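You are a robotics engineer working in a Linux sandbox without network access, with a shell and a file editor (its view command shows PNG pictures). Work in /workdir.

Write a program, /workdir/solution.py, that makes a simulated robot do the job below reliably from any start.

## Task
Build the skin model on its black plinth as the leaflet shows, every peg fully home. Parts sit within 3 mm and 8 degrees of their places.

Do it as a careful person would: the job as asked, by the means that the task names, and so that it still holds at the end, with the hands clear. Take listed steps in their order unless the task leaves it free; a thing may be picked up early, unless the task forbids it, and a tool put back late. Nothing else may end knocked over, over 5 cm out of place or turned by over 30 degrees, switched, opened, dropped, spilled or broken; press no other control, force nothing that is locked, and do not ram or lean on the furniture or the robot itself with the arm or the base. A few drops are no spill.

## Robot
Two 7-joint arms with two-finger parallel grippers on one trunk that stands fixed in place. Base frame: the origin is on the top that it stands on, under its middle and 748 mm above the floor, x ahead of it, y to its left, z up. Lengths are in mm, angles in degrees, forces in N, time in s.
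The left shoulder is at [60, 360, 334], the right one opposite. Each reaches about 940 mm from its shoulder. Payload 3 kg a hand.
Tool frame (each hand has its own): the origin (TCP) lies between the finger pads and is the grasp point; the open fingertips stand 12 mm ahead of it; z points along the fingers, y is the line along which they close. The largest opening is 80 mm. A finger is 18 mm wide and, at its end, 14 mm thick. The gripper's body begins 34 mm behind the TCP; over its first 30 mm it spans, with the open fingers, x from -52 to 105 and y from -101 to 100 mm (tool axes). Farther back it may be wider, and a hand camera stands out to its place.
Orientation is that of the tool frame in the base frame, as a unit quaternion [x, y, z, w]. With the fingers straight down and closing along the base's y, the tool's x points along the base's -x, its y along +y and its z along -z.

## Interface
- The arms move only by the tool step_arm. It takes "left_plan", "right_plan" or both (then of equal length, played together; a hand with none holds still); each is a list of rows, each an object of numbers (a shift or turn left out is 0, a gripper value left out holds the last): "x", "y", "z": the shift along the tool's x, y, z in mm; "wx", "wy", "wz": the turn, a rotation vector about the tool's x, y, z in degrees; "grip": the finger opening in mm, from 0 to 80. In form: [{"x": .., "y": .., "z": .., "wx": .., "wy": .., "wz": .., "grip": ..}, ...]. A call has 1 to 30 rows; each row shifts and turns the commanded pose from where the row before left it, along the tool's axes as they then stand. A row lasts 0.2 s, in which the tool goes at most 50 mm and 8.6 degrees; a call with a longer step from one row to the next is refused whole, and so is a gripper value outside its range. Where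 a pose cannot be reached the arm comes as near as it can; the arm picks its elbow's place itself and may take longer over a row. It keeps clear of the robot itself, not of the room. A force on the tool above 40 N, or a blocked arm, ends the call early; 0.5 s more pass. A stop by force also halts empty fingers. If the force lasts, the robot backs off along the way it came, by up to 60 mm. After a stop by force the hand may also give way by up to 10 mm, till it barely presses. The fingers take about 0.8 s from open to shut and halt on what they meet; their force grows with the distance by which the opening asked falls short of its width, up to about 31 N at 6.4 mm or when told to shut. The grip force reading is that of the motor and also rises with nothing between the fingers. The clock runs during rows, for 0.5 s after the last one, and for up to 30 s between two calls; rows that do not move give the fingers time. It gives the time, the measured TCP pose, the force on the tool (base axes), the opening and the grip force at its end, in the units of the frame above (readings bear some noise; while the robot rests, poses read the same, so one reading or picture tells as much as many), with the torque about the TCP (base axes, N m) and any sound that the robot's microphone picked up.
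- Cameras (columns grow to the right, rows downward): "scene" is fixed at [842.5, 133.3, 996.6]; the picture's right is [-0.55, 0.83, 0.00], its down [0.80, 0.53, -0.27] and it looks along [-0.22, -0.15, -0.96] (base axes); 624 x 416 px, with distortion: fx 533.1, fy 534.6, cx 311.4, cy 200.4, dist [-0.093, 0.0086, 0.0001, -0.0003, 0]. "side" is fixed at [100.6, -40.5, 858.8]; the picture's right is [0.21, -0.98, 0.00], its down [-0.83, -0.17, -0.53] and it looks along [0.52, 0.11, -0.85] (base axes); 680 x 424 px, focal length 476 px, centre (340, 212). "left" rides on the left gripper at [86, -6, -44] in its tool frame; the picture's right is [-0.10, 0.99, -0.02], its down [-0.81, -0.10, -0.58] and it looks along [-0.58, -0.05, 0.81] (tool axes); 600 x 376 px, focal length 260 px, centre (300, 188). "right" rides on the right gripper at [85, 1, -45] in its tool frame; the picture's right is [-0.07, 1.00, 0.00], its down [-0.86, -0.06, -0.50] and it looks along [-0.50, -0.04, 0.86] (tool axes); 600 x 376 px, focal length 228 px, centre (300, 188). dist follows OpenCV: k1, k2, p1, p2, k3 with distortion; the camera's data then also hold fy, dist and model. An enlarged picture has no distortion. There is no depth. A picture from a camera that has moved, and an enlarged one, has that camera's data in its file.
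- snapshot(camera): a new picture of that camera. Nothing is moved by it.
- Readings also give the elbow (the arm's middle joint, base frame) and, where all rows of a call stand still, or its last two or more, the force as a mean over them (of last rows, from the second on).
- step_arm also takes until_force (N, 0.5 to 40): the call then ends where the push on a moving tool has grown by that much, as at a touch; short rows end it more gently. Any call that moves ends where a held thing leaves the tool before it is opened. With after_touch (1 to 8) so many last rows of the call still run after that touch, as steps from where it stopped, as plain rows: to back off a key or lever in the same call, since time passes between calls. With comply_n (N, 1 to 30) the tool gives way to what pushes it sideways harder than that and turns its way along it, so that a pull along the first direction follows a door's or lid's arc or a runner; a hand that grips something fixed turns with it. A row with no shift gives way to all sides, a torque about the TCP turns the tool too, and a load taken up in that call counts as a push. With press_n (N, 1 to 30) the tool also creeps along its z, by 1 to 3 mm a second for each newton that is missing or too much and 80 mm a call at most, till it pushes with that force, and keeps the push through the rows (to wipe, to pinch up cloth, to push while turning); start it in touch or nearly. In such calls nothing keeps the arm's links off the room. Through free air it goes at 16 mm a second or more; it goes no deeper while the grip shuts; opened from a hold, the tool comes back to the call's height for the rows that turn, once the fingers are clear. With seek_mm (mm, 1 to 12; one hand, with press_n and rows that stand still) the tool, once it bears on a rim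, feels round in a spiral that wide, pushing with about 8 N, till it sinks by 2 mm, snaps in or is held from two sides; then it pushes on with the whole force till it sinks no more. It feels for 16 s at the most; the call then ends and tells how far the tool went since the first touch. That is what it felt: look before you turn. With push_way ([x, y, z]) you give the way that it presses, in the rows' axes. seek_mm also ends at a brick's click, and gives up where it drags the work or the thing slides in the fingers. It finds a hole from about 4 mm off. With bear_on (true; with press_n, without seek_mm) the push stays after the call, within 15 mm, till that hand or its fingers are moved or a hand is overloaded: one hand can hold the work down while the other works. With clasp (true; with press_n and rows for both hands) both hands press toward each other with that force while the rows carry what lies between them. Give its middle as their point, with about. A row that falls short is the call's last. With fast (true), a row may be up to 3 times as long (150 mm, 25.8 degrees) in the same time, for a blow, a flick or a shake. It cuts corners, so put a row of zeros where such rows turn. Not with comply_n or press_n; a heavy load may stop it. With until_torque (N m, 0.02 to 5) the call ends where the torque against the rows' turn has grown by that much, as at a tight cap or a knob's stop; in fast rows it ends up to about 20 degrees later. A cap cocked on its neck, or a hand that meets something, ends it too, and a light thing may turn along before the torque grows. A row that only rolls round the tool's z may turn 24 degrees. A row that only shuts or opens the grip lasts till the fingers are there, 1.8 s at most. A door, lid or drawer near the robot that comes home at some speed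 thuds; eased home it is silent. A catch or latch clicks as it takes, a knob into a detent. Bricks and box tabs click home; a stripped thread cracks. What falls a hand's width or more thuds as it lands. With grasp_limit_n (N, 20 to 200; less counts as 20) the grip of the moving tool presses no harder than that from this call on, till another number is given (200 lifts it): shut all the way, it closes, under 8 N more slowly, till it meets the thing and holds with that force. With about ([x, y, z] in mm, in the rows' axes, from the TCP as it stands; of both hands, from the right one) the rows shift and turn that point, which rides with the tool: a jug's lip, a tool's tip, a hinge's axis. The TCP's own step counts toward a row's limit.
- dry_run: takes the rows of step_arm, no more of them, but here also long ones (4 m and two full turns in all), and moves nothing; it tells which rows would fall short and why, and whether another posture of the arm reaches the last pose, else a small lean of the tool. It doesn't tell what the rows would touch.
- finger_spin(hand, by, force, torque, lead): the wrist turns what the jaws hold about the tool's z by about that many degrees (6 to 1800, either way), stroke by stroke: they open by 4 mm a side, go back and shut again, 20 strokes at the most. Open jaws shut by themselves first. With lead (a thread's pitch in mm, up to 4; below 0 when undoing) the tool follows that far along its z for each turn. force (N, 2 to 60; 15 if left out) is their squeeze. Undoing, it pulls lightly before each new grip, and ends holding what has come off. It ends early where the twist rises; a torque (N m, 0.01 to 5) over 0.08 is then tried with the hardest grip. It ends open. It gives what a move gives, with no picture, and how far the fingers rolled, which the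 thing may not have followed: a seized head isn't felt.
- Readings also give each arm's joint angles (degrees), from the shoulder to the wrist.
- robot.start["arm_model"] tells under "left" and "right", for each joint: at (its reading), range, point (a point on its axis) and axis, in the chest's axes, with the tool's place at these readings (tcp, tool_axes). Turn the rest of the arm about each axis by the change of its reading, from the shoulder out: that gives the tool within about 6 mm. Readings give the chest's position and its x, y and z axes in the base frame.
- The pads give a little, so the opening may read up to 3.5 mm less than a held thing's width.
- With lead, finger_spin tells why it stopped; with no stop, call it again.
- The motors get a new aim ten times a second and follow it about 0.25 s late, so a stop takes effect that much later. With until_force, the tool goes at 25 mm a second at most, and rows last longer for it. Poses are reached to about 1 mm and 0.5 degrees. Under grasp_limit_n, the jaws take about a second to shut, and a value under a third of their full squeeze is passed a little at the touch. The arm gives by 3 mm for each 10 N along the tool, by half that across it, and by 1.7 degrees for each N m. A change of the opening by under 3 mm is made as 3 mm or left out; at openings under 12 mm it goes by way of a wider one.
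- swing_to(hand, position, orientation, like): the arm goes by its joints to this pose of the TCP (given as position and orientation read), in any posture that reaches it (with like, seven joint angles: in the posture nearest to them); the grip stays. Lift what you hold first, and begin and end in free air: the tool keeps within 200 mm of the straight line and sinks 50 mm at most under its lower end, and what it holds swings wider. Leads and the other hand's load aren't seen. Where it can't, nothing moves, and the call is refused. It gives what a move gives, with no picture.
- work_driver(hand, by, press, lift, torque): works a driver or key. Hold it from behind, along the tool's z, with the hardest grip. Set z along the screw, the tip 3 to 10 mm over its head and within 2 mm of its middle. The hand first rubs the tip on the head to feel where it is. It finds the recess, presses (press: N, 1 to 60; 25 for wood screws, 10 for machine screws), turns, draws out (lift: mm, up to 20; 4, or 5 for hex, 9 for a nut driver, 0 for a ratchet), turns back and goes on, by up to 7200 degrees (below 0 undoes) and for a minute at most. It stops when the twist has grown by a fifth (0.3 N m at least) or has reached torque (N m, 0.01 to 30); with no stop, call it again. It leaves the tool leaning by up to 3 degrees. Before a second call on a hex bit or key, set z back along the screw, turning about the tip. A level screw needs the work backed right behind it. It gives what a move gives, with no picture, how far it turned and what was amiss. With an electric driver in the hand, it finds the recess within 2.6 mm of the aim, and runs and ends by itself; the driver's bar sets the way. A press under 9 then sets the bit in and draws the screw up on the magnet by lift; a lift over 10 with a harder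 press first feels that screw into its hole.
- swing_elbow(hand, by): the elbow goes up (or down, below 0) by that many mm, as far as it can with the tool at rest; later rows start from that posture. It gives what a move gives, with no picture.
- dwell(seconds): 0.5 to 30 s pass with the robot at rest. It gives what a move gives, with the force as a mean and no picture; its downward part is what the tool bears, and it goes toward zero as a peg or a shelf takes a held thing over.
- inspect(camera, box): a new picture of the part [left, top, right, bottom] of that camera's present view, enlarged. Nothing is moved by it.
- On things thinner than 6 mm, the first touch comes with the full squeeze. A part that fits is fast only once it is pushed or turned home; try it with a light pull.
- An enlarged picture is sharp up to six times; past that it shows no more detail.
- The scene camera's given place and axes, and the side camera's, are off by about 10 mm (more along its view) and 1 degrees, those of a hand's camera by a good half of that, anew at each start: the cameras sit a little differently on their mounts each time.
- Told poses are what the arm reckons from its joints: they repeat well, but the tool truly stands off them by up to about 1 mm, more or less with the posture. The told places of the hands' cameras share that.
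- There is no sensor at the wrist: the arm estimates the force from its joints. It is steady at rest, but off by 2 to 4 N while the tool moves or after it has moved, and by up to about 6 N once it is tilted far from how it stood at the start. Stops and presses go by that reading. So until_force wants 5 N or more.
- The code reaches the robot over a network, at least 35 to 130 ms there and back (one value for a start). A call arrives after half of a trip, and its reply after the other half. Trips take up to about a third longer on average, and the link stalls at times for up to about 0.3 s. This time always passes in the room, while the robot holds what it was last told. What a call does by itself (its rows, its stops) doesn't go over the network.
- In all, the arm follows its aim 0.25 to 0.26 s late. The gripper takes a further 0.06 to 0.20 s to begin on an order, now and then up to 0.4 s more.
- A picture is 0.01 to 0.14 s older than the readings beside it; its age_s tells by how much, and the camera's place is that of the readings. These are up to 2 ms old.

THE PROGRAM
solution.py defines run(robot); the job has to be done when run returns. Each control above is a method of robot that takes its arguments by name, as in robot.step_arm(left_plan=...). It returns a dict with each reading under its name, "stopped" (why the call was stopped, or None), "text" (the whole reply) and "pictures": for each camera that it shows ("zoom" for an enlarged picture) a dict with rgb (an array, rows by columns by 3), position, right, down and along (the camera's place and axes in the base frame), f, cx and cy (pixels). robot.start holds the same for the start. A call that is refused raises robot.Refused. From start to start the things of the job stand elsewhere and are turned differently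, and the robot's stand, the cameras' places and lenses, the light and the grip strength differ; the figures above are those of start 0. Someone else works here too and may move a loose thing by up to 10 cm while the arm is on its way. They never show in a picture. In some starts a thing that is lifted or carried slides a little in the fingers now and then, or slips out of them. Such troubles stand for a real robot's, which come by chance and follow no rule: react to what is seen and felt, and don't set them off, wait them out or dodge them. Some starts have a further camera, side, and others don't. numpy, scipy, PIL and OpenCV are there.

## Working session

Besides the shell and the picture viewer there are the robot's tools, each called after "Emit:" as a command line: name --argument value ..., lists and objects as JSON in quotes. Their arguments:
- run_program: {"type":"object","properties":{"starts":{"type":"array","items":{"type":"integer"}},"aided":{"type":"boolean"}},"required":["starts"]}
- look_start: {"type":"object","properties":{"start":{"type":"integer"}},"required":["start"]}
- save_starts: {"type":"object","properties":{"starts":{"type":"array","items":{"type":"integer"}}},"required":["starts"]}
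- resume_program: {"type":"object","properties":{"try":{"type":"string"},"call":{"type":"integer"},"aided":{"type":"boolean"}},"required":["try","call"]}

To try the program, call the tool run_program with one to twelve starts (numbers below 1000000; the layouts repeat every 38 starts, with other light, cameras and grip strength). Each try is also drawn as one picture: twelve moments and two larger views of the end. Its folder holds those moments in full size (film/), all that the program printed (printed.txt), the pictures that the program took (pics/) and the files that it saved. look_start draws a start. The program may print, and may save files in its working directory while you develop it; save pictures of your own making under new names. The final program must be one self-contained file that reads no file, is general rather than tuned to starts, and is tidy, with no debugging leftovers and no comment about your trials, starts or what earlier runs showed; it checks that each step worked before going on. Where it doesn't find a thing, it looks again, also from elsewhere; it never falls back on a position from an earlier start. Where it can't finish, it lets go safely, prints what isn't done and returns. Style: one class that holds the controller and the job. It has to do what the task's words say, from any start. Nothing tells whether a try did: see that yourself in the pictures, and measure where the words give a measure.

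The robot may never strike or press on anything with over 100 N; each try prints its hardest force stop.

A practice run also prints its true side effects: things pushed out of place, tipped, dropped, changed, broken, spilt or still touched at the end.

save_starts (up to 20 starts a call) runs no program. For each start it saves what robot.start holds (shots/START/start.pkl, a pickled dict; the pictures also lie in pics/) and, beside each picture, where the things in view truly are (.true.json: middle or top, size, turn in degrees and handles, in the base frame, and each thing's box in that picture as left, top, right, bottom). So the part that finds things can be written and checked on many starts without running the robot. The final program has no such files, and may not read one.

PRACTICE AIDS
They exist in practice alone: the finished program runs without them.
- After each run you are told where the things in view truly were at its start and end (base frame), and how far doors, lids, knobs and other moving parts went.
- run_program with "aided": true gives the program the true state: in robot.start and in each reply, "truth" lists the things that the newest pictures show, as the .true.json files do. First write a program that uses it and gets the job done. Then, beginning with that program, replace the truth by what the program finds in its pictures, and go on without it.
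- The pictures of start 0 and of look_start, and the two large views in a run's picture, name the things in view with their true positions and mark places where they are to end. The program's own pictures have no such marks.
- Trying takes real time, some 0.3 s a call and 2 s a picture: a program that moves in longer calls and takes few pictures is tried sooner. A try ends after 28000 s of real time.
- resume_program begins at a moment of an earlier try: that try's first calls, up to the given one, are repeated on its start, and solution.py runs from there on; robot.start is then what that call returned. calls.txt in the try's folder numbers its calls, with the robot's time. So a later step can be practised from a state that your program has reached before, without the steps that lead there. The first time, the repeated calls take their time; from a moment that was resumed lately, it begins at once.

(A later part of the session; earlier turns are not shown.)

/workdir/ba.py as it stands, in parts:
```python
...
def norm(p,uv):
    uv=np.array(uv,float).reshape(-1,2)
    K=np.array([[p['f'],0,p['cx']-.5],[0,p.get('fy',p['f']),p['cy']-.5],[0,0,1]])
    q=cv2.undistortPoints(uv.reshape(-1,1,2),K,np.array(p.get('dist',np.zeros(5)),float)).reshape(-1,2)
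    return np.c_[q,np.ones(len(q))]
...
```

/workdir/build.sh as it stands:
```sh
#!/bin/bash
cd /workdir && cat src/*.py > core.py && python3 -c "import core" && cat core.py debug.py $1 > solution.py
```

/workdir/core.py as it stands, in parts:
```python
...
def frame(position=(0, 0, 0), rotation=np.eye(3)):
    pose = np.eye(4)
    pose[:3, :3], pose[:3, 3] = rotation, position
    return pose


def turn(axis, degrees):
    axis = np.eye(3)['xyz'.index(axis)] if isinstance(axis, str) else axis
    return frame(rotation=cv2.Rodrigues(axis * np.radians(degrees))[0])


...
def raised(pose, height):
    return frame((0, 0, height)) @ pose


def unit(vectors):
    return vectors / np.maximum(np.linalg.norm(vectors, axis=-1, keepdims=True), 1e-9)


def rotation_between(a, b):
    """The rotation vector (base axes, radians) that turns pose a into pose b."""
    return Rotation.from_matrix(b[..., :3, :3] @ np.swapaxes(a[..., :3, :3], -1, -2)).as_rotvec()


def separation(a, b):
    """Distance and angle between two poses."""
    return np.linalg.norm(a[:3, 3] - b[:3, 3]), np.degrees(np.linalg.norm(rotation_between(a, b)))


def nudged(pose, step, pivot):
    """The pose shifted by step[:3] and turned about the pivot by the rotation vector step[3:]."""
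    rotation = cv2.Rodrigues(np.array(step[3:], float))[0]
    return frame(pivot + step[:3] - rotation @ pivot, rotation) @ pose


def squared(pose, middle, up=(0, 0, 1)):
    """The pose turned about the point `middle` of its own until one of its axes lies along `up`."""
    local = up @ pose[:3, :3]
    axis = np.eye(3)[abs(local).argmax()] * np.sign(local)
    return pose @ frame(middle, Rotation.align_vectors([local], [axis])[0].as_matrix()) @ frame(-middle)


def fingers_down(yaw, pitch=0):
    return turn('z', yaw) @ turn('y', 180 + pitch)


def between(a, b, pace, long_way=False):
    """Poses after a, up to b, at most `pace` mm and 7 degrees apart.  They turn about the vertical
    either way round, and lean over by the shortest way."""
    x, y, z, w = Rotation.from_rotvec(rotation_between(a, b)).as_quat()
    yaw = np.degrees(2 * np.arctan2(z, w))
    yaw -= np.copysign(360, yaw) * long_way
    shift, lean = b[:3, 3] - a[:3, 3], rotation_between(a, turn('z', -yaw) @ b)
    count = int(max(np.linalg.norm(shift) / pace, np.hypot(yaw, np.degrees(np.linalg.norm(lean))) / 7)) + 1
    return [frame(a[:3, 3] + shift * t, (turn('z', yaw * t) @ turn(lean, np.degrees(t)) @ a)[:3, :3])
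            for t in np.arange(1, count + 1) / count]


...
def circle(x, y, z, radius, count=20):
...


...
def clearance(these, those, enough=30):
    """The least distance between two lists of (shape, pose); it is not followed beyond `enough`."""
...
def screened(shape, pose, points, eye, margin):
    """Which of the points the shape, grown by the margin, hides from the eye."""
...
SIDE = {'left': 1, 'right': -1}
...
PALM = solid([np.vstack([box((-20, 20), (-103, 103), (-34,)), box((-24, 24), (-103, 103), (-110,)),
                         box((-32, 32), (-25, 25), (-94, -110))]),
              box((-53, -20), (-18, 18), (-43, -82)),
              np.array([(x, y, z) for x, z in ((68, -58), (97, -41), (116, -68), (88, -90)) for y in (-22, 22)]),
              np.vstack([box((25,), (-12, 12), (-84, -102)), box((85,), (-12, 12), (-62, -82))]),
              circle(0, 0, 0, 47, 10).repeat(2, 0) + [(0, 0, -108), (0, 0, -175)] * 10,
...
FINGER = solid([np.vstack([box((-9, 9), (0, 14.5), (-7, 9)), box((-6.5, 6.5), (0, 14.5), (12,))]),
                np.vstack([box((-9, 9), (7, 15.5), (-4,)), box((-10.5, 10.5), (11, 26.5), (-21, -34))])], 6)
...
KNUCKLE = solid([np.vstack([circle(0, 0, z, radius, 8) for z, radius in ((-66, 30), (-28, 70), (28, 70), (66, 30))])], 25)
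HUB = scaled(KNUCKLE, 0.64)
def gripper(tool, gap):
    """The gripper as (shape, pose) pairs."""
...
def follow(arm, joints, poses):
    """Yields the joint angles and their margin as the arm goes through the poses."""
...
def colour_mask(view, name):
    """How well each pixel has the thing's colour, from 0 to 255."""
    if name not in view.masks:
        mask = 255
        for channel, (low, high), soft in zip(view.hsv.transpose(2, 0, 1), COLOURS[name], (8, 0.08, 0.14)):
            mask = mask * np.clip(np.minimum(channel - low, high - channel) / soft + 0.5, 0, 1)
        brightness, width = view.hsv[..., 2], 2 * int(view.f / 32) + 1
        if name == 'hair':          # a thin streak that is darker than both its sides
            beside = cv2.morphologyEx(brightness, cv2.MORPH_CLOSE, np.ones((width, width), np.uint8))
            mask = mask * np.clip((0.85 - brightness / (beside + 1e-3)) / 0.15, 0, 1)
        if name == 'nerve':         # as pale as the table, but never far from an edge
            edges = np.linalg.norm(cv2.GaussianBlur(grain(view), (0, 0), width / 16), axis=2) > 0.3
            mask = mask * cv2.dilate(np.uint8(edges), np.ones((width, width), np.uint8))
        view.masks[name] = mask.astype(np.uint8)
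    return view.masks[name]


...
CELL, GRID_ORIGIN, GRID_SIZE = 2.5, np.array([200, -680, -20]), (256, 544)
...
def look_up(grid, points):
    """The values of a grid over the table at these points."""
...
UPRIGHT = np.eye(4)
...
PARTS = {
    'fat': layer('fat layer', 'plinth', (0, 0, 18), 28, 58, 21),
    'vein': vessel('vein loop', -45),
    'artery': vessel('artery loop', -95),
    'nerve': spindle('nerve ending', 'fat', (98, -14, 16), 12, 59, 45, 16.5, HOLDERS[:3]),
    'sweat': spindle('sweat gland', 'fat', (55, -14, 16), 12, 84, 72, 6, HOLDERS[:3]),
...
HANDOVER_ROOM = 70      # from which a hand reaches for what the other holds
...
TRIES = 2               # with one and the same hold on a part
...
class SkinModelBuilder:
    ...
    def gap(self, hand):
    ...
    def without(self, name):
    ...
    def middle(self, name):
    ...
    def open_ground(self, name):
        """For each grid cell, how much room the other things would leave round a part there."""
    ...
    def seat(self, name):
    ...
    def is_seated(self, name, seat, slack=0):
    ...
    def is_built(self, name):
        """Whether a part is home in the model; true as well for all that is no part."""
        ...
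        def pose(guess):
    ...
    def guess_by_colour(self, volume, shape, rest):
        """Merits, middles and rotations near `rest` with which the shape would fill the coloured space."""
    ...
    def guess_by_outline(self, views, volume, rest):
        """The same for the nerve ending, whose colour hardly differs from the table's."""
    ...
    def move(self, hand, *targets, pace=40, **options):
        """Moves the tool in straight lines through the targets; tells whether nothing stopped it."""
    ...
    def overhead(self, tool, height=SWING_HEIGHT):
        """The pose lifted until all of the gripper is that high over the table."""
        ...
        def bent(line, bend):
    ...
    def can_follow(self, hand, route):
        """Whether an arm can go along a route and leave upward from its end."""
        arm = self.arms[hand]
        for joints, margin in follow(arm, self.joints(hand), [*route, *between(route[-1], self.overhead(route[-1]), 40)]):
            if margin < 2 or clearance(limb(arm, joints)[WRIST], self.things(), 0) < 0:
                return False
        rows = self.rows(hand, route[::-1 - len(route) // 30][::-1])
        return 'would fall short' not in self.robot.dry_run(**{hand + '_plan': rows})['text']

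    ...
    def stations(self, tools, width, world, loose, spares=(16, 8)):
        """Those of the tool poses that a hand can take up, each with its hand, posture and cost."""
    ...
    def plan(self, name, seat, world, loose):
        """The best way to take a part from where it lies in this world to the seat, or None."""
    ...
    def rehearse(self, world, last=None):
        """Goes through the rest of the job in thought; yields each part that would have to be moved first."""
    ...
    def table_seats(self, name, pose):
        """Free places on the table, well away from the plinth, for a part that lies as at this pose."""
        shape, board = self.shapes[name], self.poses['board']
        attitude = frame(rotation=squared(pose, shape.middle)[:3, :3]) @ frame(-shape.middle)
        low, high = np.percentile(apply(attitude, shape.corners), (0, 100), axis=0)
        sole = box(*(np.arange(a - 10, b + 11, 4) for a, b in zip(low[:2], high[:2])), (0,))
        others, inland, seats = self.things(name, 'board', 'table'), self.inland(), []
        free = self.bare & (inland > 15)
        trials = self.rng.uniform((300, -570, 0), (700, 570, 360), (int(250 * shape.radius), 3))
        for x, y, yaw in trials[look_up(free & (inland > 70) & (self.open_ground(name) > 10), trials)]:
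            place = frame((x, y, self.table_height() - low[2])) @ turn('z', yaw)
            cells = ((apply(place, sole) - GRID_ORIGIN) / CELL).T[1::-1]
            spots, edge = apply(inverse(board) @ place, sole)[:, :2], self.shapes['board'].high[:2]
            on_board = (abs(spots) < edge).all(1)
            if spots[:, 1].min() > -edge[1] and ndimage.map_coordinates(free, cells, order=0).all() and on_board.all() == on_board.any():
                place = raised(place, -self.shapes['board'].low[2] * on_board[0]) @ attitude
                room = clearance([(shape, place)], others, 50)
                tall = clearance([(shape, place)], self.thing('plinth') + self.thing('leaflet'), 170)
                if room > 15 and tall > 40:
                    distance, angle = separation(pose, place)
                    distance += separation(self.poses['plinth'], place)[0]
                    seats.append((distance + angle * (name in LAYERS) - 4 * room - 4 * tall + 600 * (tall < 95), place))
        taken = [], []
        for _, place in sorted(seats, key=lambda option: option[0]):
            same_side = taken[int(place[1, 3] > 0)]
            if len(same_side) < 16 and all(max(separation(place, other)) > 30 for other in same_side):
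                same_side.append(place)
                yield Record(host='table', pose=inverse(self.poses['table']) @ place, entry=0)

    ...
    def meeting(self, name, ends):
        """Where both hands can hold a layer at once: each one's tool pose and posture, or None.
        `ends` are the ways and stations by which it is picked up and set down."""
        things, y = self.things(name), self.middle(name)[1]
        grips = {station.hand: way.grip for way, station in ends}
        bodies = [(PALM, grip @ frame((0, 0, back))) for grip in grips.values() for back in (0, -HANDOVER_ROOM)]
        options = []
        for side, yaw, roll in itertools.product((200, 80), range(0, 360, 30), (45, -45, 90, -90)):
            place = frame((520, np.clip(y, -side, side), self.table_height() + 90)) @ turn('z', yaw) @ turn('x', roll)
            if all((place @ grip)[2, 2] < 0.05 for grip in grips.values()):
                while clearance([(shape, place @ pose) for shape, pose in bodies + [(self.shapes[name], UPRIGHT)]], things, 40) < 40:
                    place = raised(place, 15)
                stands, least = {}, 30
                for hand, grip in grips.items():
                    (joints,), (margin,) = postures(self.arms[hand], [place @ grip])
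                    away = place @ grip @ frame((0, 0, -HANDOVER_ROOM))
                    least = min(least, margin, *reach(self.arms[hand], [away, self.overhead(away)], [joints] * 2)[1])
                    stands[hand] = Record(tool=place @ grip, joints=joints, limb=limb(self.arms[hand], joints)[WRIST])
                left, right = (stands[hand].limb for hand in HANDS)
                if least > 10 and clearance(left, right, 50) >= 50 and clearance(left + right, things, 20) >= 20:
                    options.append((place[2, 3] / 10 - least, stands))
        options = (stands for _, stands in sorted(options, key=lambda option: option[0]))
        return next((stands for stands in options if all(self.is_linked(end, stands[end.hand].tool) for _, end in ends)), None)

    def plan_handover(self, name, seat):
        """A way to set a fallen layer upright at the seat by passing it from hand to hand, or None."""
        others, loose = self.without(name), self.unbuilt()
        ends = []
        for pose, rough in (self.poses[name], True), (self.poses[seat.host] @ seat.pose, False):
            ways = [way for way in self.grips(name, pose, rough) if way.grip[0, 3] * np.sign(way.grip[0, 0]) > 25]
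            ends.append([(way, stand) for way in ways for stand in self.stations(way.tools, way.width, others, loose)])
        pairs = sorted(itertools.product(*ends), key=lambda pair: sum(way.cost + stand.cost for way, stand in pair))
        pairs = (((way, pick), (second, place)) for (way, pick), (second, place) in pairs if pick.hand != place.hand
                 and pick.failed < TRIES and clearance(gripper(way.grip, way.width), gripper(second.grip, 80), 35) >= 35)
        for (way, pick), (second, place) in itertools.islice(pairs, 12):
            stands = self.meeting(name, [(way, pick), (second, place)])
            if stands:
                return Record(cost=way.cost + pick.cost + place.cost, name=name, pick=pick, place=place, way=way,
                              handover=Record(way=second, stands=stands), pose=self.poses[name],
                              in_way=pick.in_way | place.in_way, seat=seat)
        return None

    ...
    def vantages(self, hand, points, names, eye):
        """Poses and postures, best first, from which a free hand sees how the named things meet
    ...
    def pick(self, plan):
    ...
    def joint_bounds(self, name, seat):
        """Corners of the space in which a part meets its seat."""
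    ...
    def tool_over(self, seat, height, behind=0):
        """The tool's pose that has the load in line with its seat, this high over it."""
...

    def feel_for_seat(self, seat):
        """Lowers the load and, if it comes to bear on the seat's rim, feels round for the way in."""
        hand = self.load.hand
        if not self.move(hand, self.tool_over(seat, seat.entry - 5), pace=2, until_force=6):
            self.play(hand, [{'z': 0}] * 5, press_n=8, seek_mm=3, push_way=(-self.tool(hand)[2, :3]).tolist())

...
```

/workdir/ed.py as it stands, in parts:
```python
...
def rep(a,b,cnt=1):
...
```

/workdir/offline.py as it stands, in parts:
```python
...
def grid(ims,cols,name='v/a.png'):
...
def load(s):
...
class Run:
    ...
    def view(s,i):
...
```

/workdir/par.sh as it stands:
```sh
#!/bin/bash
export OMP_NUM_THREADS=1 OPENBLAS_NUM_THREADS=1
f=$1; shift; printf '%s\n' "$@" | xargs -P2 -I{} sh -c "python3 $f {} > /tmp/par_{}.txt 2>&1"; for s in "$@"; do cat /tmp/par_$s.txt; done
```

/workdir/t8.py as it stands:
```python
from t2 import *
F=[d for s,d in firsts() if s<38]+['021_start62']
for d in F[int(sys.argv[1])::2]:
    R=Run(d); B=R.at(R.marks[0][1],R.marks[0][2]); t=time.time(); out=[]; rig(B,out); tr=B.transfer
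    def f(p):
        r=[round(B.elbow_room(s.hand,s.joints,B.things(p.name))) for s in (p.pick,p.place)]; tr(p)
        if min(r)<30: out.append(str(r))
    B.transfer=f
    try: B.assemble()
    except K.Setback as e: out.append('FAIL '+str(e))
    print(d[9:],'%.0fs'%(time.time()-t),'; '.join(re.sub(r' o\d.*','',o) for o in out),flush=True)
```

View /workdir/v/a.png

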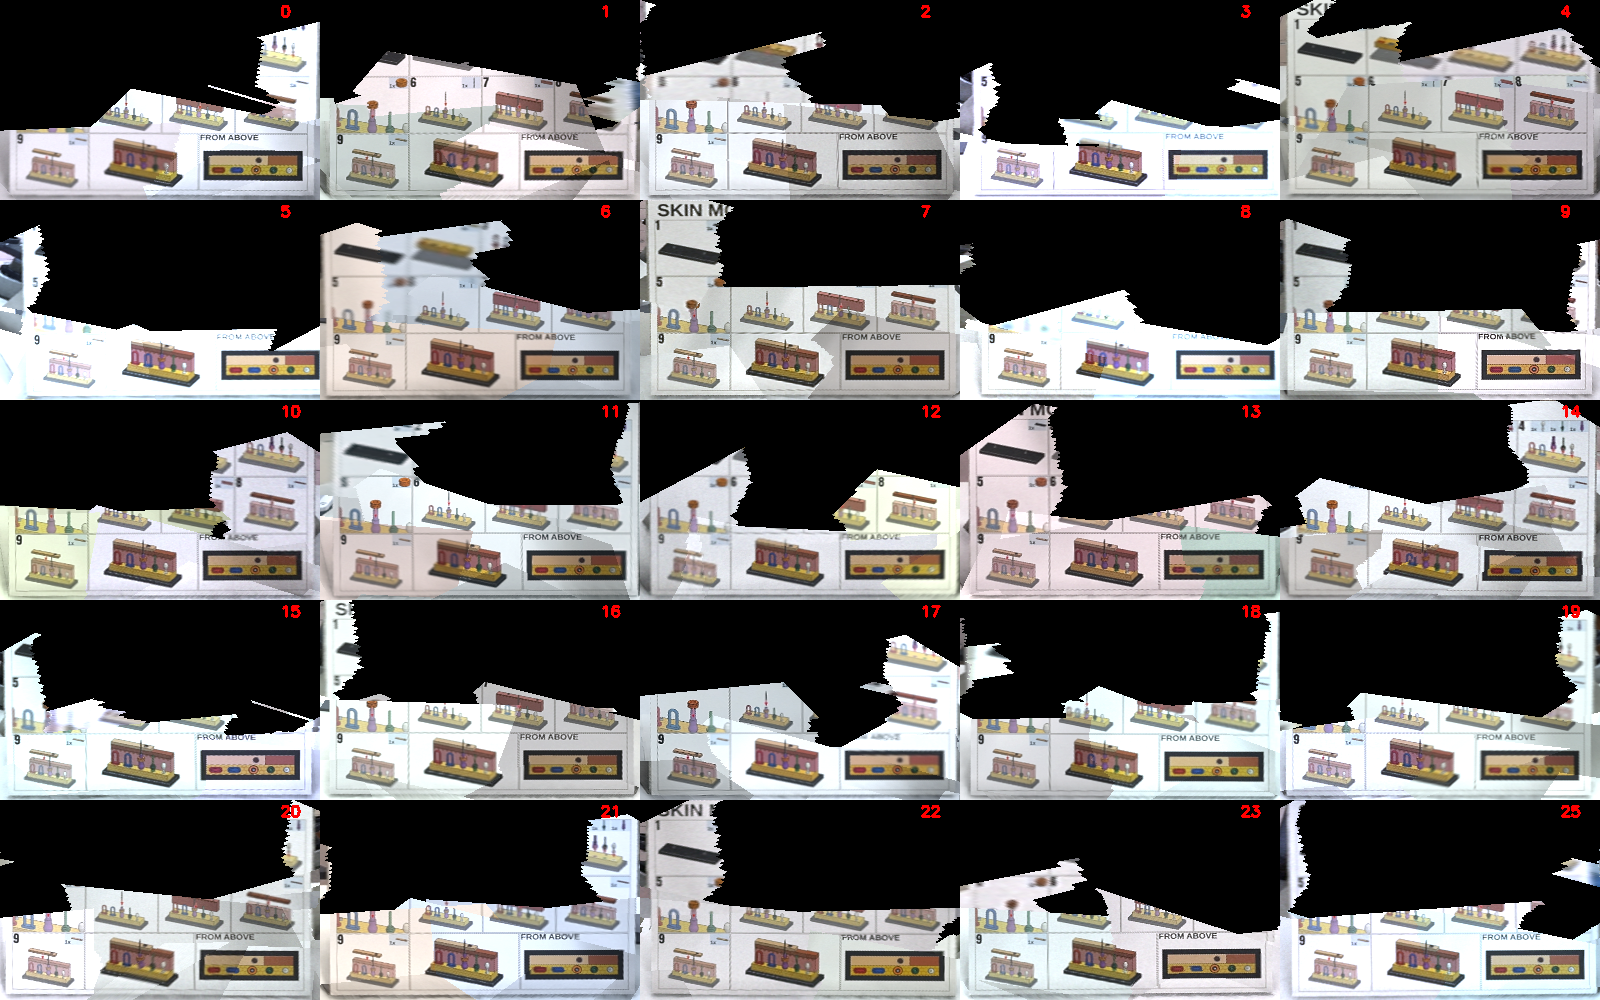

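View /workdir/v/b.png

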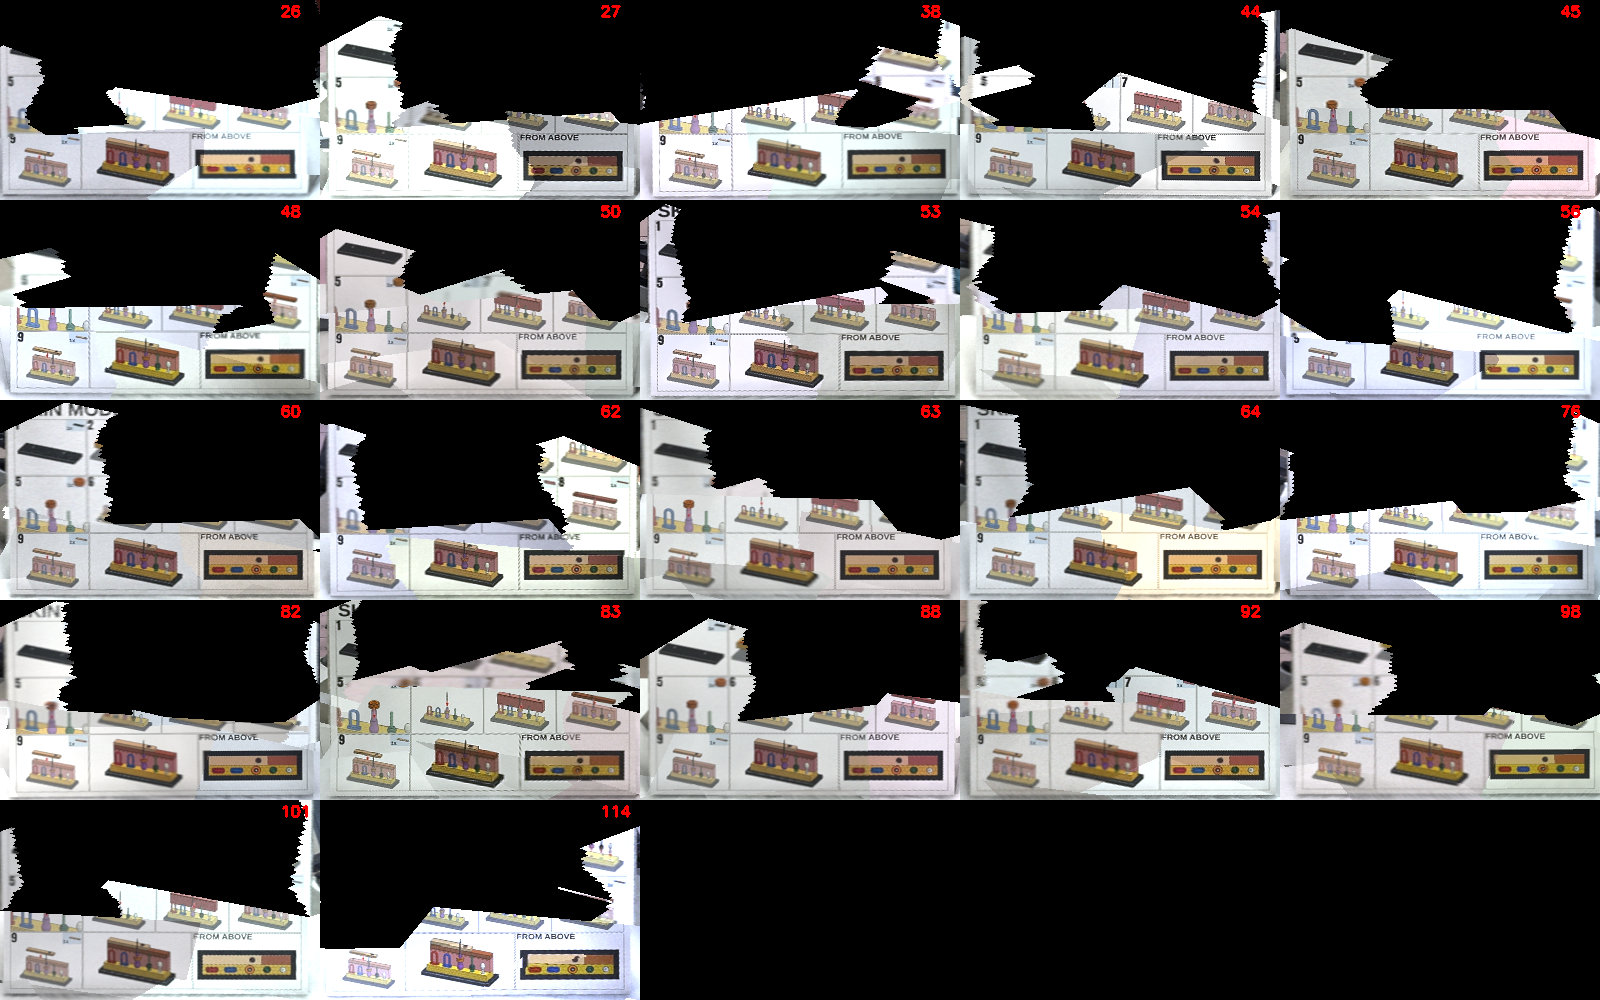

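```bash
cd /workdir; cat > a.py <<'E'
import ast,re,collections
src=open('core.py').read(); t=ast.parse(src)
names=collections.Counter(re.findall(r'\w+',src))
for n in ast.walk(t):
    if isinstance(n,(ast.FunctionDef,ast.ClassDef)) and names[n.name]<2: print('unused',n.name)
    if isinstance(n,ast.FunctionDef):
        st={x.id for x in ast.walk(n) if isinstance(x,ast.Name) and isinstance(x.ctx,ast.Store)}|{a.arg for a in n.args.args}
        ld={x.id for x in ast.walk(n) if isinstance(x,ast.Name) and isinstance(x.ctx,ast.Load)}
        if st-ld-{'_'}: print(n.name,'unused',st-ld-{'_'})
    if isinstance(n,ast.keyword) and n.arg and names[n.arg]<2: print('kw once',n.arg)
for n in t.body:
    if isinstance(n,ast.Assign):
        for x in ast.walk(n.targets[0]):
            if isinstance(x,ast.Name) and names[x.id]<2: print('unused',x.id)
L=src.split('\n'); print(len(L),sum(len(l)>120 for l in L),sum(len(l)>130 for l in L),max(map(len,L)))
for i,l in enumerate(L):
    if len(l)>130: print(i+1,l)
E
python3 a.py; sleep 400; cat /tmp/par_0.txt /tmp/par_1.txt
```

```text
between unused {'y', 'x'}
agreement unused {'level'}
unused __init__
kw once borderMode
kw once dtype
kw once contrastThreshold
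kw once return_index
kw once flags
kw once weights
kw once press_n
kw once seek_mm
kw once push_way
kw once orientation
1908 52 15 139
555             level += cv2.warpPerspective(layers, grid_to_pixels(view, height), GRID_SIZE, flags=cv2.INTER_LINEAR | cv2.WARP_INVERSE_MAP)
725         return name not in PARTS or name in self.poses and self.is_built(PARTS[name].host) and self.is_seated(name, self.seat(name))
790                         row[:, -2 * i - 3] = ((match.points - self.middle(name)) * match.across).sum(1) * 2 / self.shapes[name].radius
1367             if spots[:, 1].min() > -edge[1] and ndimage.map_coordinates(free, cells, order=0).all() and on_board.all() == on_board.any():
1387             yield from self.table_seats(name, frame(self.middle(name)) @ turn('z', np.degrees(np.arctan2(pose[1, 0], pose[0, 0]))))
1403                 while clearance([(shape, place @ pose) for shape, pose in bodies + [(self.shapes[name], UPRIGHT)]], things, 40) < 40:
1464             yield line, {length: nudged(UPRIGHT, length * spin, middle - end) for length in lengths if length ** 2 < 0.4 * lever @ lever}
1476                 tool = line @ frame((along.min() - 25, side, tip + abs(pitch) / 9)) @ fingers_down(yaw, pitch) @ frame((0, 0, -12))
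1494             takers = [self.stations([motion @ way.tools[0]], way.width, others, [], spares=[16]) for way in grips[::2] + grips[1:2]]
1516                 merit, path = gains[length] - 5 * start.cost, between(start.tool, frame(line[:3, 0] * (length + 3)) @ start.tool, 10)
1517                 if merit > best.merit and [stand.hand for stand in self.stations(path, 0, others, [], [0])].count(start.hand) == len(path):
1576             tools = [frame((place + shift * (1, 1, 0.5)) * (1, SIDE[hand], 1)) @ fingers_down(yaw * SIDE[hand] + shift[2] / 2, pitch)
1666         if not self.move(hand, raised(tool, 4), *between(raised(tool, 4), raised(tool, -7 * plan.way.shallow), 1.5), until_force=7):
1770             self.move(hand, raised(self.tool(hand), self.tool_over(seat, -force)[2, 3] - self.tool(hand)[2, 3]), pace=2, until_force=force)
1867             if spot is origin or any(stand.hand == hand for stand in self.stations([tool], self.gap(hand), self.without(name), [])):
0 226s PUSH epidermis l [ -1. 128.] off0 z13; epidermis l c7.8 x47 z18 p25; horny r c1.3 x0 z14 p0
2 65s horny r c2.2 x-0 z16 p0; epidermis l c7.6 x-17 z18 p25
4 52s horny l c4.9 x17 z17 p12; epidermis r c6.5 x-17 z18 p12
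6 60s epidermis l c9.9 x-9 z29 p12; [13, 30]; horny r c1.3 x-0 z17 p0; vein l c7.2 x6 z60 p70
8 54s horny l c2.7 x-0 z17 p0; vein l c7.9 x0 z52 p52
10 74s epidermis r c7.2 x-9 z28 p12; horny l c4.2 x-17 z16 p12
12 56s epidermis l c6.8 x-10 z29 p12; horny l c4.2 x34 z17 p0
1 112s dermis r c0.5 x0 z56 p0; epidermis r c7.2 x-10 z30 p12; horny l c0.4 x0 z14 p0; epidermis r c6.4 x35 z18 p25
3 111s epidermis l c5.3 x-10 z29 p0; [24, 30]; horny l c0.4 x-0 z14 p0
5 77s horny r c8.4 x-67 z17 p0; fat r c6.6 x17 z29 p0
7 39s vein lR c5.6 x-0 z10 p90; horny l c3.2 x-0 z17 p12; vein l c7.8 x0 z53 p70; epidermis l c7.4 x-35 z22 p0
9 51s horny l c2.1 x-0 z14 p0
11 23s follicle l c6.8 x-9 z62 p52; epidermis r c6.9 x-17 z18 p25
13 57s epidermis l c5.8 x-10 z29 p0; horny l c9.1 x-68 z17 p25; horny l c8.0 x-17 z17 p45
15 75s epidermis l c5.8 x-9 z27 p0; [16, 30]; horny l c2.7 x-0 z16 p0; [29, 30]
17 25s 
19 34s horny r c2.3 x-0 z17 p0; epidermis l c8.8 x35 z18 p25
```

```bash
cd /workdir; awk 'length>120 && length<=130 {print FILENAME":"FNR": "$0}' src/*.py | sed 's/src\///'; cat ed.py
```

```text
20_arm.py:20: KNUCKLE = solid([np.vstack([circle(0, 0, z, radius, 8) for z, radius in ((-66, 30), (-28, 70), (28, 70), (66, 30))])], 25)
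20_arm.py:96:     return [(KNUCKLE, frame(place)) for place in places] + [(HUB, frame(place + bulge)) for place in (places[-4], wrist)]
30_pictures.py:52:         view.masks['grain'] = unit(doubled) * np.clip(3 * (crest - 0.7 * np.median(slope)) / (slope + 0.02), 0, 1)[..., None]
30_pictures.py:91:             seen[seen] = ~screened(shape, pose, points[seen], view.pose[:3, 3], 2 if shape is PALM or shape is FINGER else -0.7)
30_pictures.py:157:             centre, up, out = (np.complex64(project(view, places[chunk] + way)[0] @ [[1], [1j]]) for way in (0, axis, unit(side)))
30_pictures.py:174:         hidden = sum(screened(shape, pose, apply(view.pose, 330 * rays), view.pose[:3, 3], 3) for shape, pose in view.screens)
30_pictures.py:189:     x, y = np.moveaxis(np.clip((points - GRID_ORIGIN)[..., :2] / CELL + 0.5, 0, np.subtract(GRID_SIZE, 1)).astype(int), -1, 0)
40_class.py:75:         return ndimage.distance_transform_edt(ndimage.binary_fill_holes(ndimage.binary_closing(self.bare, iterations=7))) * CELL
50_seeing.py:122:         return Record(count=len(found), edges=found.sum() / (len(found) + 3), colour=coloured.sum() / (len(coloured) + 1),
50_seeing.py:148:             return np.where(on_plinth, 2 * look_up(dark, points) - 0.8, look_up(blue, points) - 0.35).sum() * guess[3] ** 2
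50_seeing.py:183:         loose = {name: ((7, 7, 0.05, 0.01, 0.01, 2), frame(self.middle(name))) for name in ('board', 'holders', 'plinth')}
50_seeing.py:236:             steps[:, :3] += np.outer(self.rng.normal(size=70) * shift * shape.radius / 30, guess[2][:, shape.size.argmax()])
50_seeing.py:250:             starts = [climb((0, place, (turn('z', yaw) @ rest)[:3, :3]), max(sides) / 6 + 2, 3, 8) for yaw in range(0, 360, 20)]
50_seeing.py:274:             guesses = self.guess_by_outline(views, volume, rest) if name == 'nerve' else self.guess_by_colour(volume, shape, rest)
60_moving.py:55:             self.move(hand, nudged(tool, 0.65 * np.r_[(target - tool)[:3, 3], rotation_between(tool, target)], tool[:3, 3]))
60_moving.py:114:             return Record(cost=np.linalg.norm(np.diff(places, axis=0), axis=1) @ (risk[1:] + risk[:-1]), bend=bend, poses=poses)
60_moving.py:121:                 best = min(best, bent(line, best.bend + self.rng.normal(size=(3, 2)) * size), key=lambda route: route.cost)
60_moving.py:127:         for joints, margin in follow(arm, self.joints(hand), [*route, *between(route[-1], self.overhead(route[-1]), 40)]):
70_planning.py:7:                  if np.linalg.norm(apply(pose, self.shapes[name].middle) - tool[:3, 3]) < self.shapes[name].radius + 210}
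70_planning.py:43:             for option, posture, high, margin in zip(options, joints, highs, np.min([margins, midway + 4, high_margins], 0)):
70_planning.py:46:                     cost = option.cost + max(0, 15 / margin - 0.6) + 30 / room - 1 + max(0, -SIDE[hand] * option.tool[1, 3]) / 300
70_planning.py:47:                     failed = sum(past.hand == hand and max(separation(past.tool, option.tool)) < 28 for past in self.failures)
70_planning.py:48:                     stations.append(Record(**dict(vars(option), cost=cost + failed), hand=hand, joints=posture, failed=failed))
70_planning.py:54:         return any(all(margin > 3 for _, margin in follow(self.arms[station.hand], station.joints, way)) for way in ways)
70_planning.py:83:             tool = frame(apply(pose, shape.middle) + share * size.max() * along, np.c_[along, across, np.cross(along, across)])
70_planning.py:89:                 yield Record(cost=3 + 6 * abs(share) + lift / 3, width=high[1] - low[1], slack=20, twins=[pose], tools=[tool],
70_planning.py:90:                              grip=inverse(squared(pose, shape.middle, tool[:3, 2])) @ tool, shallow=depth < 7 and not lift)
70_planning.py:104:         on_seat = {other for other in loose if other in others and clearance(arriving, [(self.shapes[other], others[other])]) < 2}
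70_planning.py:196:         return next((stands for stands in options if all(self.is_linked(end, stands[end.hand].tool) for _, end in ends)), None)
70_planning.py:207:                  and pick.failed < TRIES and clearance(gripper(way.grip, way.width), gripper(second.grip, 80), 35) >= 35)
70_planning.py:227:                 if any(self.plan(name, holder, world, loose) for holder in holders) or name not in self.rehearse(world, name):
70_planning.py:272:         prospect = np.minimum(room, 80) / 3 - ndimage.distance_transform_edt((np.minimum(room, inland) < 60) | ~level) * CELL / 4
70_planning.py:328:         for bearing, elevation, distance, pitch in itertools.product(range(0, 360, 15), (20, 32, 46), (300, 380), (0, -15, -30)):
70_planning.py:330:             tools.append(frame(target + distance * ray) @ fingers_down(bearing + 180, pitch) @ frame(-self.mounts[hand][:3, 3]))
70_planning.py:332:             merits.append(1.5 * abs(np.sin(np.radians(bearing) - np.arctan2(y, x))) + framed - elevation / 200 - distance / 1000)
80_job.py:136:         for tool, joints in itertools.islice(self.vantages(hand, self.joint_bounds(name, seat), (name, seat.host), eye), 4):
80_job.py:206:             self.go(hand, raised(self.tool(hand), self.tool_over(seat, seat.entry + 14)[2, 3] - self.tool(hand)[2, 3]), pace=6)
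import glob
def rep(a,b,cnt=1):
    hits=[(f,open(f).read()) for f in sorted(glob.glob('/workdir/src/*.py'))]
    n=sum(s.count(a) for f,s in hits)
    assert n==cnt or (cnt is None and n), (n,a)
    for f,s in hits:
        if a in s: open(f,'w').write(s.replace(a,b))
def sub(a,b,new):
    "replace from marker a up to marker b (None: end of file)"
    hits=[(f,open(f).read()) for f in sorted(glob.glob('/workdir/src/*.py'))]; hits=[(f,s) for f,s in hits if a in s]
    assert len(hits)==1 and hits[0][1].count(a)==1,(len(hits),a)
    f,s=hits[0]; i=s.index(a); j=s.index(b,i+1) if b else len(s); open(f,'w').write(s[:i]+new+s[j:])
```

```bash
cd /workdir; rm -rf /tmp/src_run22; cp -r src /tmp/src_run22; cp core.py /tmp/core_before.py; cat > a.py <<'E'
from ed import *
def wrap(head, tail):
    "break the line between head and tail, aligning with the open bracket"
    hits=[(f,l) for f in sorted(glob.glob('/workdir/src/*.py')) for l in open(f).read().split('\n') if head+' '+tail in l and len(l)>120]
    assert len(hits)==1,(head,tail,len(hits))
    l=hits[0][1]; i=l.index(head+' '+tail)+len(head); st=[]
    for k,c in enumerate(l[:i]):
        if c in '([{': st.append(k)
        if c in ')]}' and st: st.pop()
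    ind=st[-1]+1 if st else len(l)-len(l.lstrip())
    rep(l,l[:i]+'\n'+' '*ind+l[i+1:])
wrap("circle(0, 0, z, radius, 8)","for z")
rep("    return [(KNUCKLE, frame(place)) for place in places] + [(HUB, frame(place + bulge)) for place in (places[-4], wrist)]",
    "    hubs = [(HUB, frame(place + bulge)) for place in (places[-4], wrist)]\n    return [(KNUCKLE, frame(place)) for place in places] + hubs")
rep("        view.masks['grain'] = unit(doubled) * np.clip(3 * (crest - 0.7 * np.median(slope)) / (slope + 0.02), 0, 1)[..., None]",
    "        sharpness = np.clip(3 * (crest - 0.7 * np.median(slope)) / (slope + 0.02), 0, 1)\n        view.masks['grain'] = unit(doubled) * sharpness[..., None]")
rep("            seen[seen] = ~screened(shape, pose, points[seen], view.pose[:3, 3], 2 if shape is PALM or shape is FINGER else -0.7)",
    "            margin = 2 if shape is PALM or shape is FINGER else -0.7\n            seen[seen] = ~screened(shape, pose, points[seen], view.pose[:3, 3], margin)")
wrap("[[1], [1j]])","for way")
wrap("view.pose[:3, 3], 3)","for shape")
rep("    x, y = np.moveaxis(np.clip((points - GRID_ORIGIN)[..., :2] / CELL + 0.5, 0, np.subtract(GRID_SIZE, 1)).astype(int), -1, 0)\n    return grid[y, x]",
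    "    cells = np.clip((points - GRID_ORIGIN)[..., :2] / CELL + 0.5, 0, np.subtract(GRID_SIZE, 1)).astype(int)\n    x, y = np.moveaxis(cells, -1, 0)\n    return grid[y, x]")
wrap("height), GRID_SIZE,","flags")
rep("        return ndimage.distance_transform_edt(ndimage.binary_fill_holes(ndimage.binary_closing(self.bare, iterations=7))) * CELL",
    "        top = ndimage.binary_fill_holes(ndimage.binary_closing(self.bare, iterations=7))\n        return ndimage.distance_transform_edt(top) * CELL")
rep("        return name not in PARTS or name in self.poses and self.is_built(PARTS[name].host) and self.is_seated(name, self.seat(name))",
    "        if name not in PARTS:\n            return True\n        return name in self.poses and self.is_built(PARTS[name].host) and self.is_seated(name, self.seat(name))")
rep("""                        row[:, -2 * i - 3] = ((match.points - self.middle(name)) * match.across).sum(1) * 2 / self.shapes[name].radius""",
    """                        outward = ((match.points - self.middle(name)) * match.across).sum(1)
                        row[:, -2 * i - 3] = outward * 2 / self.shapes[name].radius""")
rep("""edges=found.sum() / (len(found) + 3), colour=coloured.sum() / (len(coloured) + 1),
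                      ends=""","""edges=found.sum() / (len(found) + 3),
                      colour=coloured.sum() / (len(coloured) + 1),
                      ends=""")
rep("            return np.where(on_plinth, 2 * look_up(dark, points) - 0.8, look_up(blue, points) - 0.35).sum() * guess[3] ** 2",
    "            votes = np.where(on_plinth, 2 * look_up(dark, points) - 0.8, look_up(blue, points) - 0.35)\n            return votes.sum() * guess[3] ** 2")
wrap("2), frame(self.middle(name)))","for name in ('board'")
rep("            steps[:, :3] += np.outer(self.rng.normal(size=70) * shift * shape.radius / 30, guess[2][:, shape.size.argmax()])",
    "            lengthwise = guess[2][:, shape.size.argmax()]\n            steps[:, :3] += np.outer(self.rng.normal(size=70) * shift * shape.radius / 30, lengthwise)")
wrap("+ 2, 3, 8)","for yaw")
rep("            guesses = self.guess_by_outline(views, volume, rest) if name == 'nerve' else self.guess_by_colour(volume, shape, rest)",
    "            if name == 'nerve':\n                guesses = self.guess_by_outline(views, volume, rest)\n            else:\n                guesses = self.guess_by_colour(volume, shape, rest)")
rep("            self.move(hand, nudged(tool, 0.65 * np.r_[(target - tool)[:3, 3], rotation_between(tool, target)], tool[:3, 3]))",
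    "            error = np.r_[(target - tool)[:3, 3], rotation_between(tool, target)]\n            self.move(hand, nudged(tool, 0.65 * error, tool[:3, 3]))")
rep("            return Record(cost=np.linalg.norm(np.diff(places, axis=0), axis=1) @ (risk[1:] + risk[:-1]), bend=bend, poses=poses)",
    "            lengths = np.linalg.norm(np.diff(places, axis=0), axis=1)\n            return Record(cost=lengths @ (risk[1:] + risk[:-1]), bend=bend, poses=poses)")
rep("                best = min(best, bent(line, best.bend + self.rng.normal(size=(3, 2)) * size), key=lambda route: route.cost)",
    "                other = bent(line, best.bend + self.rng.normal(size=(3, 2)) * size)\n                best = min(best, other, key=lambda route: route.cost)")
rep("""        arm = self.arms[hand]
        for joints, margin in follow(arm, self.joints(hand), [*route, *between(route[-1], self.overhead(route[-1]), 40)]):""",
"""        arm, way_out = self.arms[hand], between(route[-1], self.overhead(route[-1]), 40)
        for joints, margin in follow(arm, self.joints(hand), [*route, *way_out]):""")
wrap("- tool[:3, 3])","< self.shapes[name].radius + 210")
rep("""            for option, posture, high, margin in zip(options, joints, highs, np.min([margins, midway + 4, high_margins], 0)):
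""","""            margins = np.min([margins, midway + 4, high_margins], 0)
            for option, posture, high, margin in zip(options, joints, highs, margins):
""")
rep("""                    cost = option.cost + max(0, 15 / margin - 0.6) + 30 / room - 1 + max(0, -SIDE[hand] * option.tool[1, 3]) / 300
                    failed = sum(past.hand == hand and max(separation(past.tool, option.tool)) < 28 for past in self.failures)
                    stations.append(Record(**dict(vars(option), cost=cost + failed), hand=hand, joints=posture, failed=failed))
""","""                    across = max(0, -SIDE[hand] * option.tool[1, 3])
                    failed = sum(past.hand == hand and max(separation(past.tool, option.tool)) < 28
                                 for past in self.failures)
                    cost = option.cost + max(0, 15 / margin - 0.6) + 30 / room - 1 + across / 300 + failed
                    stations.append(Record(**dict(vars(option), cost=cost), hand=hand, joints=posture, failed=failed))
""")
wrap("station.joints, way))","for way in ways")
wrap("share * size.max() * along,","np.c_")
rep("""                yield Record(cost=3 + 6 * abs(share) + lift / 3, width=high[1] - low[1], slack=20, twins=[pose], tools=[tool],
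                             grip=inverse(squared(pose, shape.middle, tool[:3, 2])) @ tool, shallow=depth < 7 and not lift)""",
"""                yield Record(cost=3 + 6 * abs(share) + lift / 3, width=high[1] - low[1], slack=20, twins=[pose],
                             tools=[tool], grip=inverse(squared(pose, shape.middle, tool[:3, 2])) @ tool,
                             shallow=depth < 7 and not lift)""")
wrap("{other for other in loose","if other in others")
rep("""            if spots[:, 1].min() > -edge[1] and ndimage.map_coordinates(free, cells, order=0).all() and on_board.all() == on_board.any():
""","""            level = on_board.all() == on_board.any()
            if level and spots[:, 1].min() > -edge[1] and ndimage.map_coordinates(free, cells, order=0).all():
""")
rep("""            yield from self.table_seats(name, frame(self.middle(name)) @ turn('z', np.degrees(np.arctan2(pose[1, 0], pose[0, 0]))))""",
"""            yaw = np.degrees(np.arctan2(pose[1, 0], pose[0, 0]))
            yield from self.table_seats(name, frame(self.middle(name)) @ turn('z', yaw))""")
rep("""for back in (0, -HANDOVER_ROOM)]
""","""for back in (0, -HANDOVER_ROOM)]
        bodies.append((self.shapes[name], UPRIGHT))
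""")
rep("for shape, pose in bodies + [(self.shapes[name], UPRIGHT)]], things, 40)","for shape, pose in bodies], things, 40)")
wrap("(stands for stands in options","if all(")
rep("""                 and pick.failed < TRIES and clearance(gripper(way.grip""","""                 and pick.failed < TRIES
                 and clearance(gripper(way.grip""")
rep("""for (way, pick), (second, place) in pairs if pick.hand != place.hand
                 and pick.failed < TRIES""","""for (way, pick), (second, place) in pairs
                 if pick.hand != place.hand and pick.failed < TRIES""")
rep("""                if any(self.plan(name, holder, world, loose) for holder in holders) or name not in self.rehearse(world, name):""",
"""                by_holder = any(self.plan(name, holder, world, loose) for holder in holders)
                if by_holder or name not in self.rehearse(world, name):""")
wrap("middle - end)","for length in lengths")
rep("""                tool = line @ frame((along.min() - 25, side, tip + abs(pitch) / 9)) @ fingers_down(yaw, pitch) @ frame((0, 0, -12))""",
"""                tips = line @ frame((along.min() - 25, side, tip + abs(pitch) / 9))
                tool = tips @ fingers_down(yaw, pitch) @ frame((0, 0, -12))""")
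rep("""        prospect = np.minimum(room, 80) / 3 - ndimage.distance_transform_edt((np.minimum(room, inland) < 60) | ~level) * CELL / 4""",
"""        cramped = (np.minimum(room, inland) < 60) | ~level
        prospect = np.minimum(room, 80) / 3 - ndimage.distance_transform_edt(cramped) * CELL / 4""")
wrap("spares=[16])","for way in grips")
rep("""                merit, path = gains[length] - 5 * start.cost, between(start.tool, frame(line[:3, 0] * (length + 3)) @ start.tool, 10)
                if merit > best.merit and [stand.hand for stand in self.stations(path, 0, others, [], [0])].count(start.hand) == len(path):
""","""                merit = gains[length] - 5 * start.cost
                path = between(start.tool, frame(line[:3, 0] * (length + 3)) @ start.tool, 10)
                stands = self.stations(path, 0, others, [], spares=[0]) if merit > best.merit else []
                if sum(stand.hand == start.hand for stand in stands) == len(path):
""")
rep("""        for bearing, elevation, distance, pitch in itertools.product(range(0, 360, 15), (20, 32, 46), (300, 380), (0, -15, -30)):
""","""        viewpoints = itertools.product(range(0, 360, 15), (20, 32, 46), (300, 380), (0, -15, -30))
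        for bearing, elevation, distance, pitch in viewpoints:
""")
wrap("fingers_down(bearing + 180, pitch)","@ frame")
rep("""            merits.append(1.5 * abs(np.sin(np.radians(bearing) - np.arctan2(y, x))) + framed - elevation / 200 - distance / 1000)""",
"""            crosswise = abs(np.sin(np.radians(bearing) - np.arctan2(y, x)))
            merits.append(1.5 * crosswise + framed - elevation / 200 - distance / 1000)""")
rep("""            tools = [frame((place + shift * (1, 1, 0.5)) * (1, SIDE[hand], 1)) @ fingers_down(yaw * SIDE[hand] + shift[2] / 2, pitch)
                     @ frame(-self.mounts[hand][:3, 3]) for shift in self.rng.uniform(-scatter, scatter, (12, 3))]""",
"""            tools = [frame((place + shift * (1, 1, 0.5)) * (1, SIDE[hand], 1))
                     @ fingers_down(yaw * SIDE[hand] + shift[2] / 2, pitch) @ frame(-self.mounts[hand][:3, 3])
                     for shift in self.rng.uniform(-scatter, scatter, (12, 3))]""")
rep("""        if not self.move(hand, raised(tool, 4), *between(raised(tool, 4), raised(tool, -7 * plan.way.shallow), 1.5), until_force=7):""",
"""        last_steps = between(raised(tool, 4), raised(tool, -7 * plan.way.shallow), 1.5)
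        if not self.move(hand, raised(tool, 4), *last_steps, until_force=7):""")
rep("""        for tool, joints in itertools.islice(self.vantages(hand, self.joint_bounds(name, seat), (name, seat.host), eye), 4):""",
"""        vantages = self.vantages(hand, self.joint_bounds(name, seat), (name, seat.host), eye)
        for tool, joints in itertools.islice(vantages, 4):""")
rep("""    def feel_for_seat(self, seat):""",'''    def tool_level(self, seat, height):
        """The tool's pose, straight over or under its present one, that has the load this high over its seat."""
        tool = self.tool(self.load.hand)
        return raised(tool, self.tool_over(seat, height)[2, 3] - tool[2, 3])

    def feel_for_seat(self, seat):''')
rep("raised(self.tool(hand), self.tool_over(seat, -force)[2, 3] - self.tool(hand)[2, 3])","self.tool_level(seat, -force)")
rep("raised(self.tool(hand), self.tool_over(seat, seat.entry + 14)[2, 3] - self.tool(hand)[2, 3])","self.tool_level(seat, seat.entry + 14)")
rep("    x, y, z, w = Rotation.from_rotvec(rotation_between(a, b)).as_quat()","    _, _, z, w = Rotation.from_rotvec(rotation_between(a, b)).as_quat()")
rep("        trials = self.rng.uniform((300, -570, 0)","        samples = self.rng.uniform((300, -570, 0)")
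rep("in trials[look_up(free & (inland > 70) & (self.open_ground(name) > 10), trials)]","in samples[look_up(free & (inland > 70) & (self.open_ground(name) > 10), samples)]")
E
python3 a.py && ./build.sh && awk 'length>120' core.py; python3 -c "import core"; wc core.py; sleep 120; cat /tmp/t8.txt | cut -c1-200 | tail -30
```

```text
            if spot is origin or any(stand.hand == hand for stand in self.stations([tool], self.gap(hand), self.without(name), [])):
  1961  13158 113356 core.py
```

```bash
cd /workdir; cat > a.py <<'E'
from ed import *
rep("""            if spot is origin or any(stand.hand == hand for stand in self.stations([tool], self.gap(hand), self.without(name), [])):""",
"""            stands = self.stations([tool], self.gap(hand), self.without(name), [])
            if spot is origin or any(stand.hand == hand for stand in stands):""")
E
python3 a.py && ./build.sh; while pgrep -f t8.py >/dev/null; do sleep 5; done; cut -c1-220 /tmp/t8.txt | sort -n | tail -14; grep -c FAIL /tmp/t8.txt; ./par.sh mc.py 109 112 119 125 128 135 122 141
```

```text
14 38s horny r c6.0 x47 z17 p0; [20, 30]
15 75s epidermis l c5.8 x-9 z27 p0; [16, 30]; horny l c2.7 x-0 z16 p0; [29, 30]
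16 52s horny l c8.5 x-70 z17 p12
17 25s 
18 52s horny l c2.3 x-0 z17 p12; vein l c9.7 x0 z50 p70
19 34s horny r c2.3 x-0 z17 p0; epidermis l c8.8 x35 z18 p25
20 58s horny r c1.2 x-0 z14 p0; nerve l c7.6 x9 z43 p70; dermis r c6.1 x34 z57 p12
21 56s horny r c1.3 x0 z14 p0
22 356s PUSH horny l [-41. 158.] off0 z8; follicle l c2.1 x0 z65 p25; PUSH horny l [-13.  51.] off0 z8; FAIL there is no room to take hold of the horny layer
23 36s horny r c2.8 x-0 z17 p12
25 84s vein lR c3.6 x0 z35 p90; PUSH horny l [ -7. 203.] off0 z10; vein l c7.6 x0 z53 p45; [30, 24]
26 95s dermis r c0.7 x0 z57 p0; epidermis l c6.2 x-10 z29 p0; [14, 30]; horny r c5.6 x-50 z17 p12
27 57s horny l c4.5 x0 z17 p12; [25, 30]; follicle l c6.2 x-9 z65 p60; epidermis r c7.2 x35 z19 p25
62 47s horny l c2.6 x-0 z14 p0; epidermis l c6.9 x-34 z21 p0
1
Still running in the background as job /tmp/bash_jobs.1000/c204bbb17dde (pid 11376).
```

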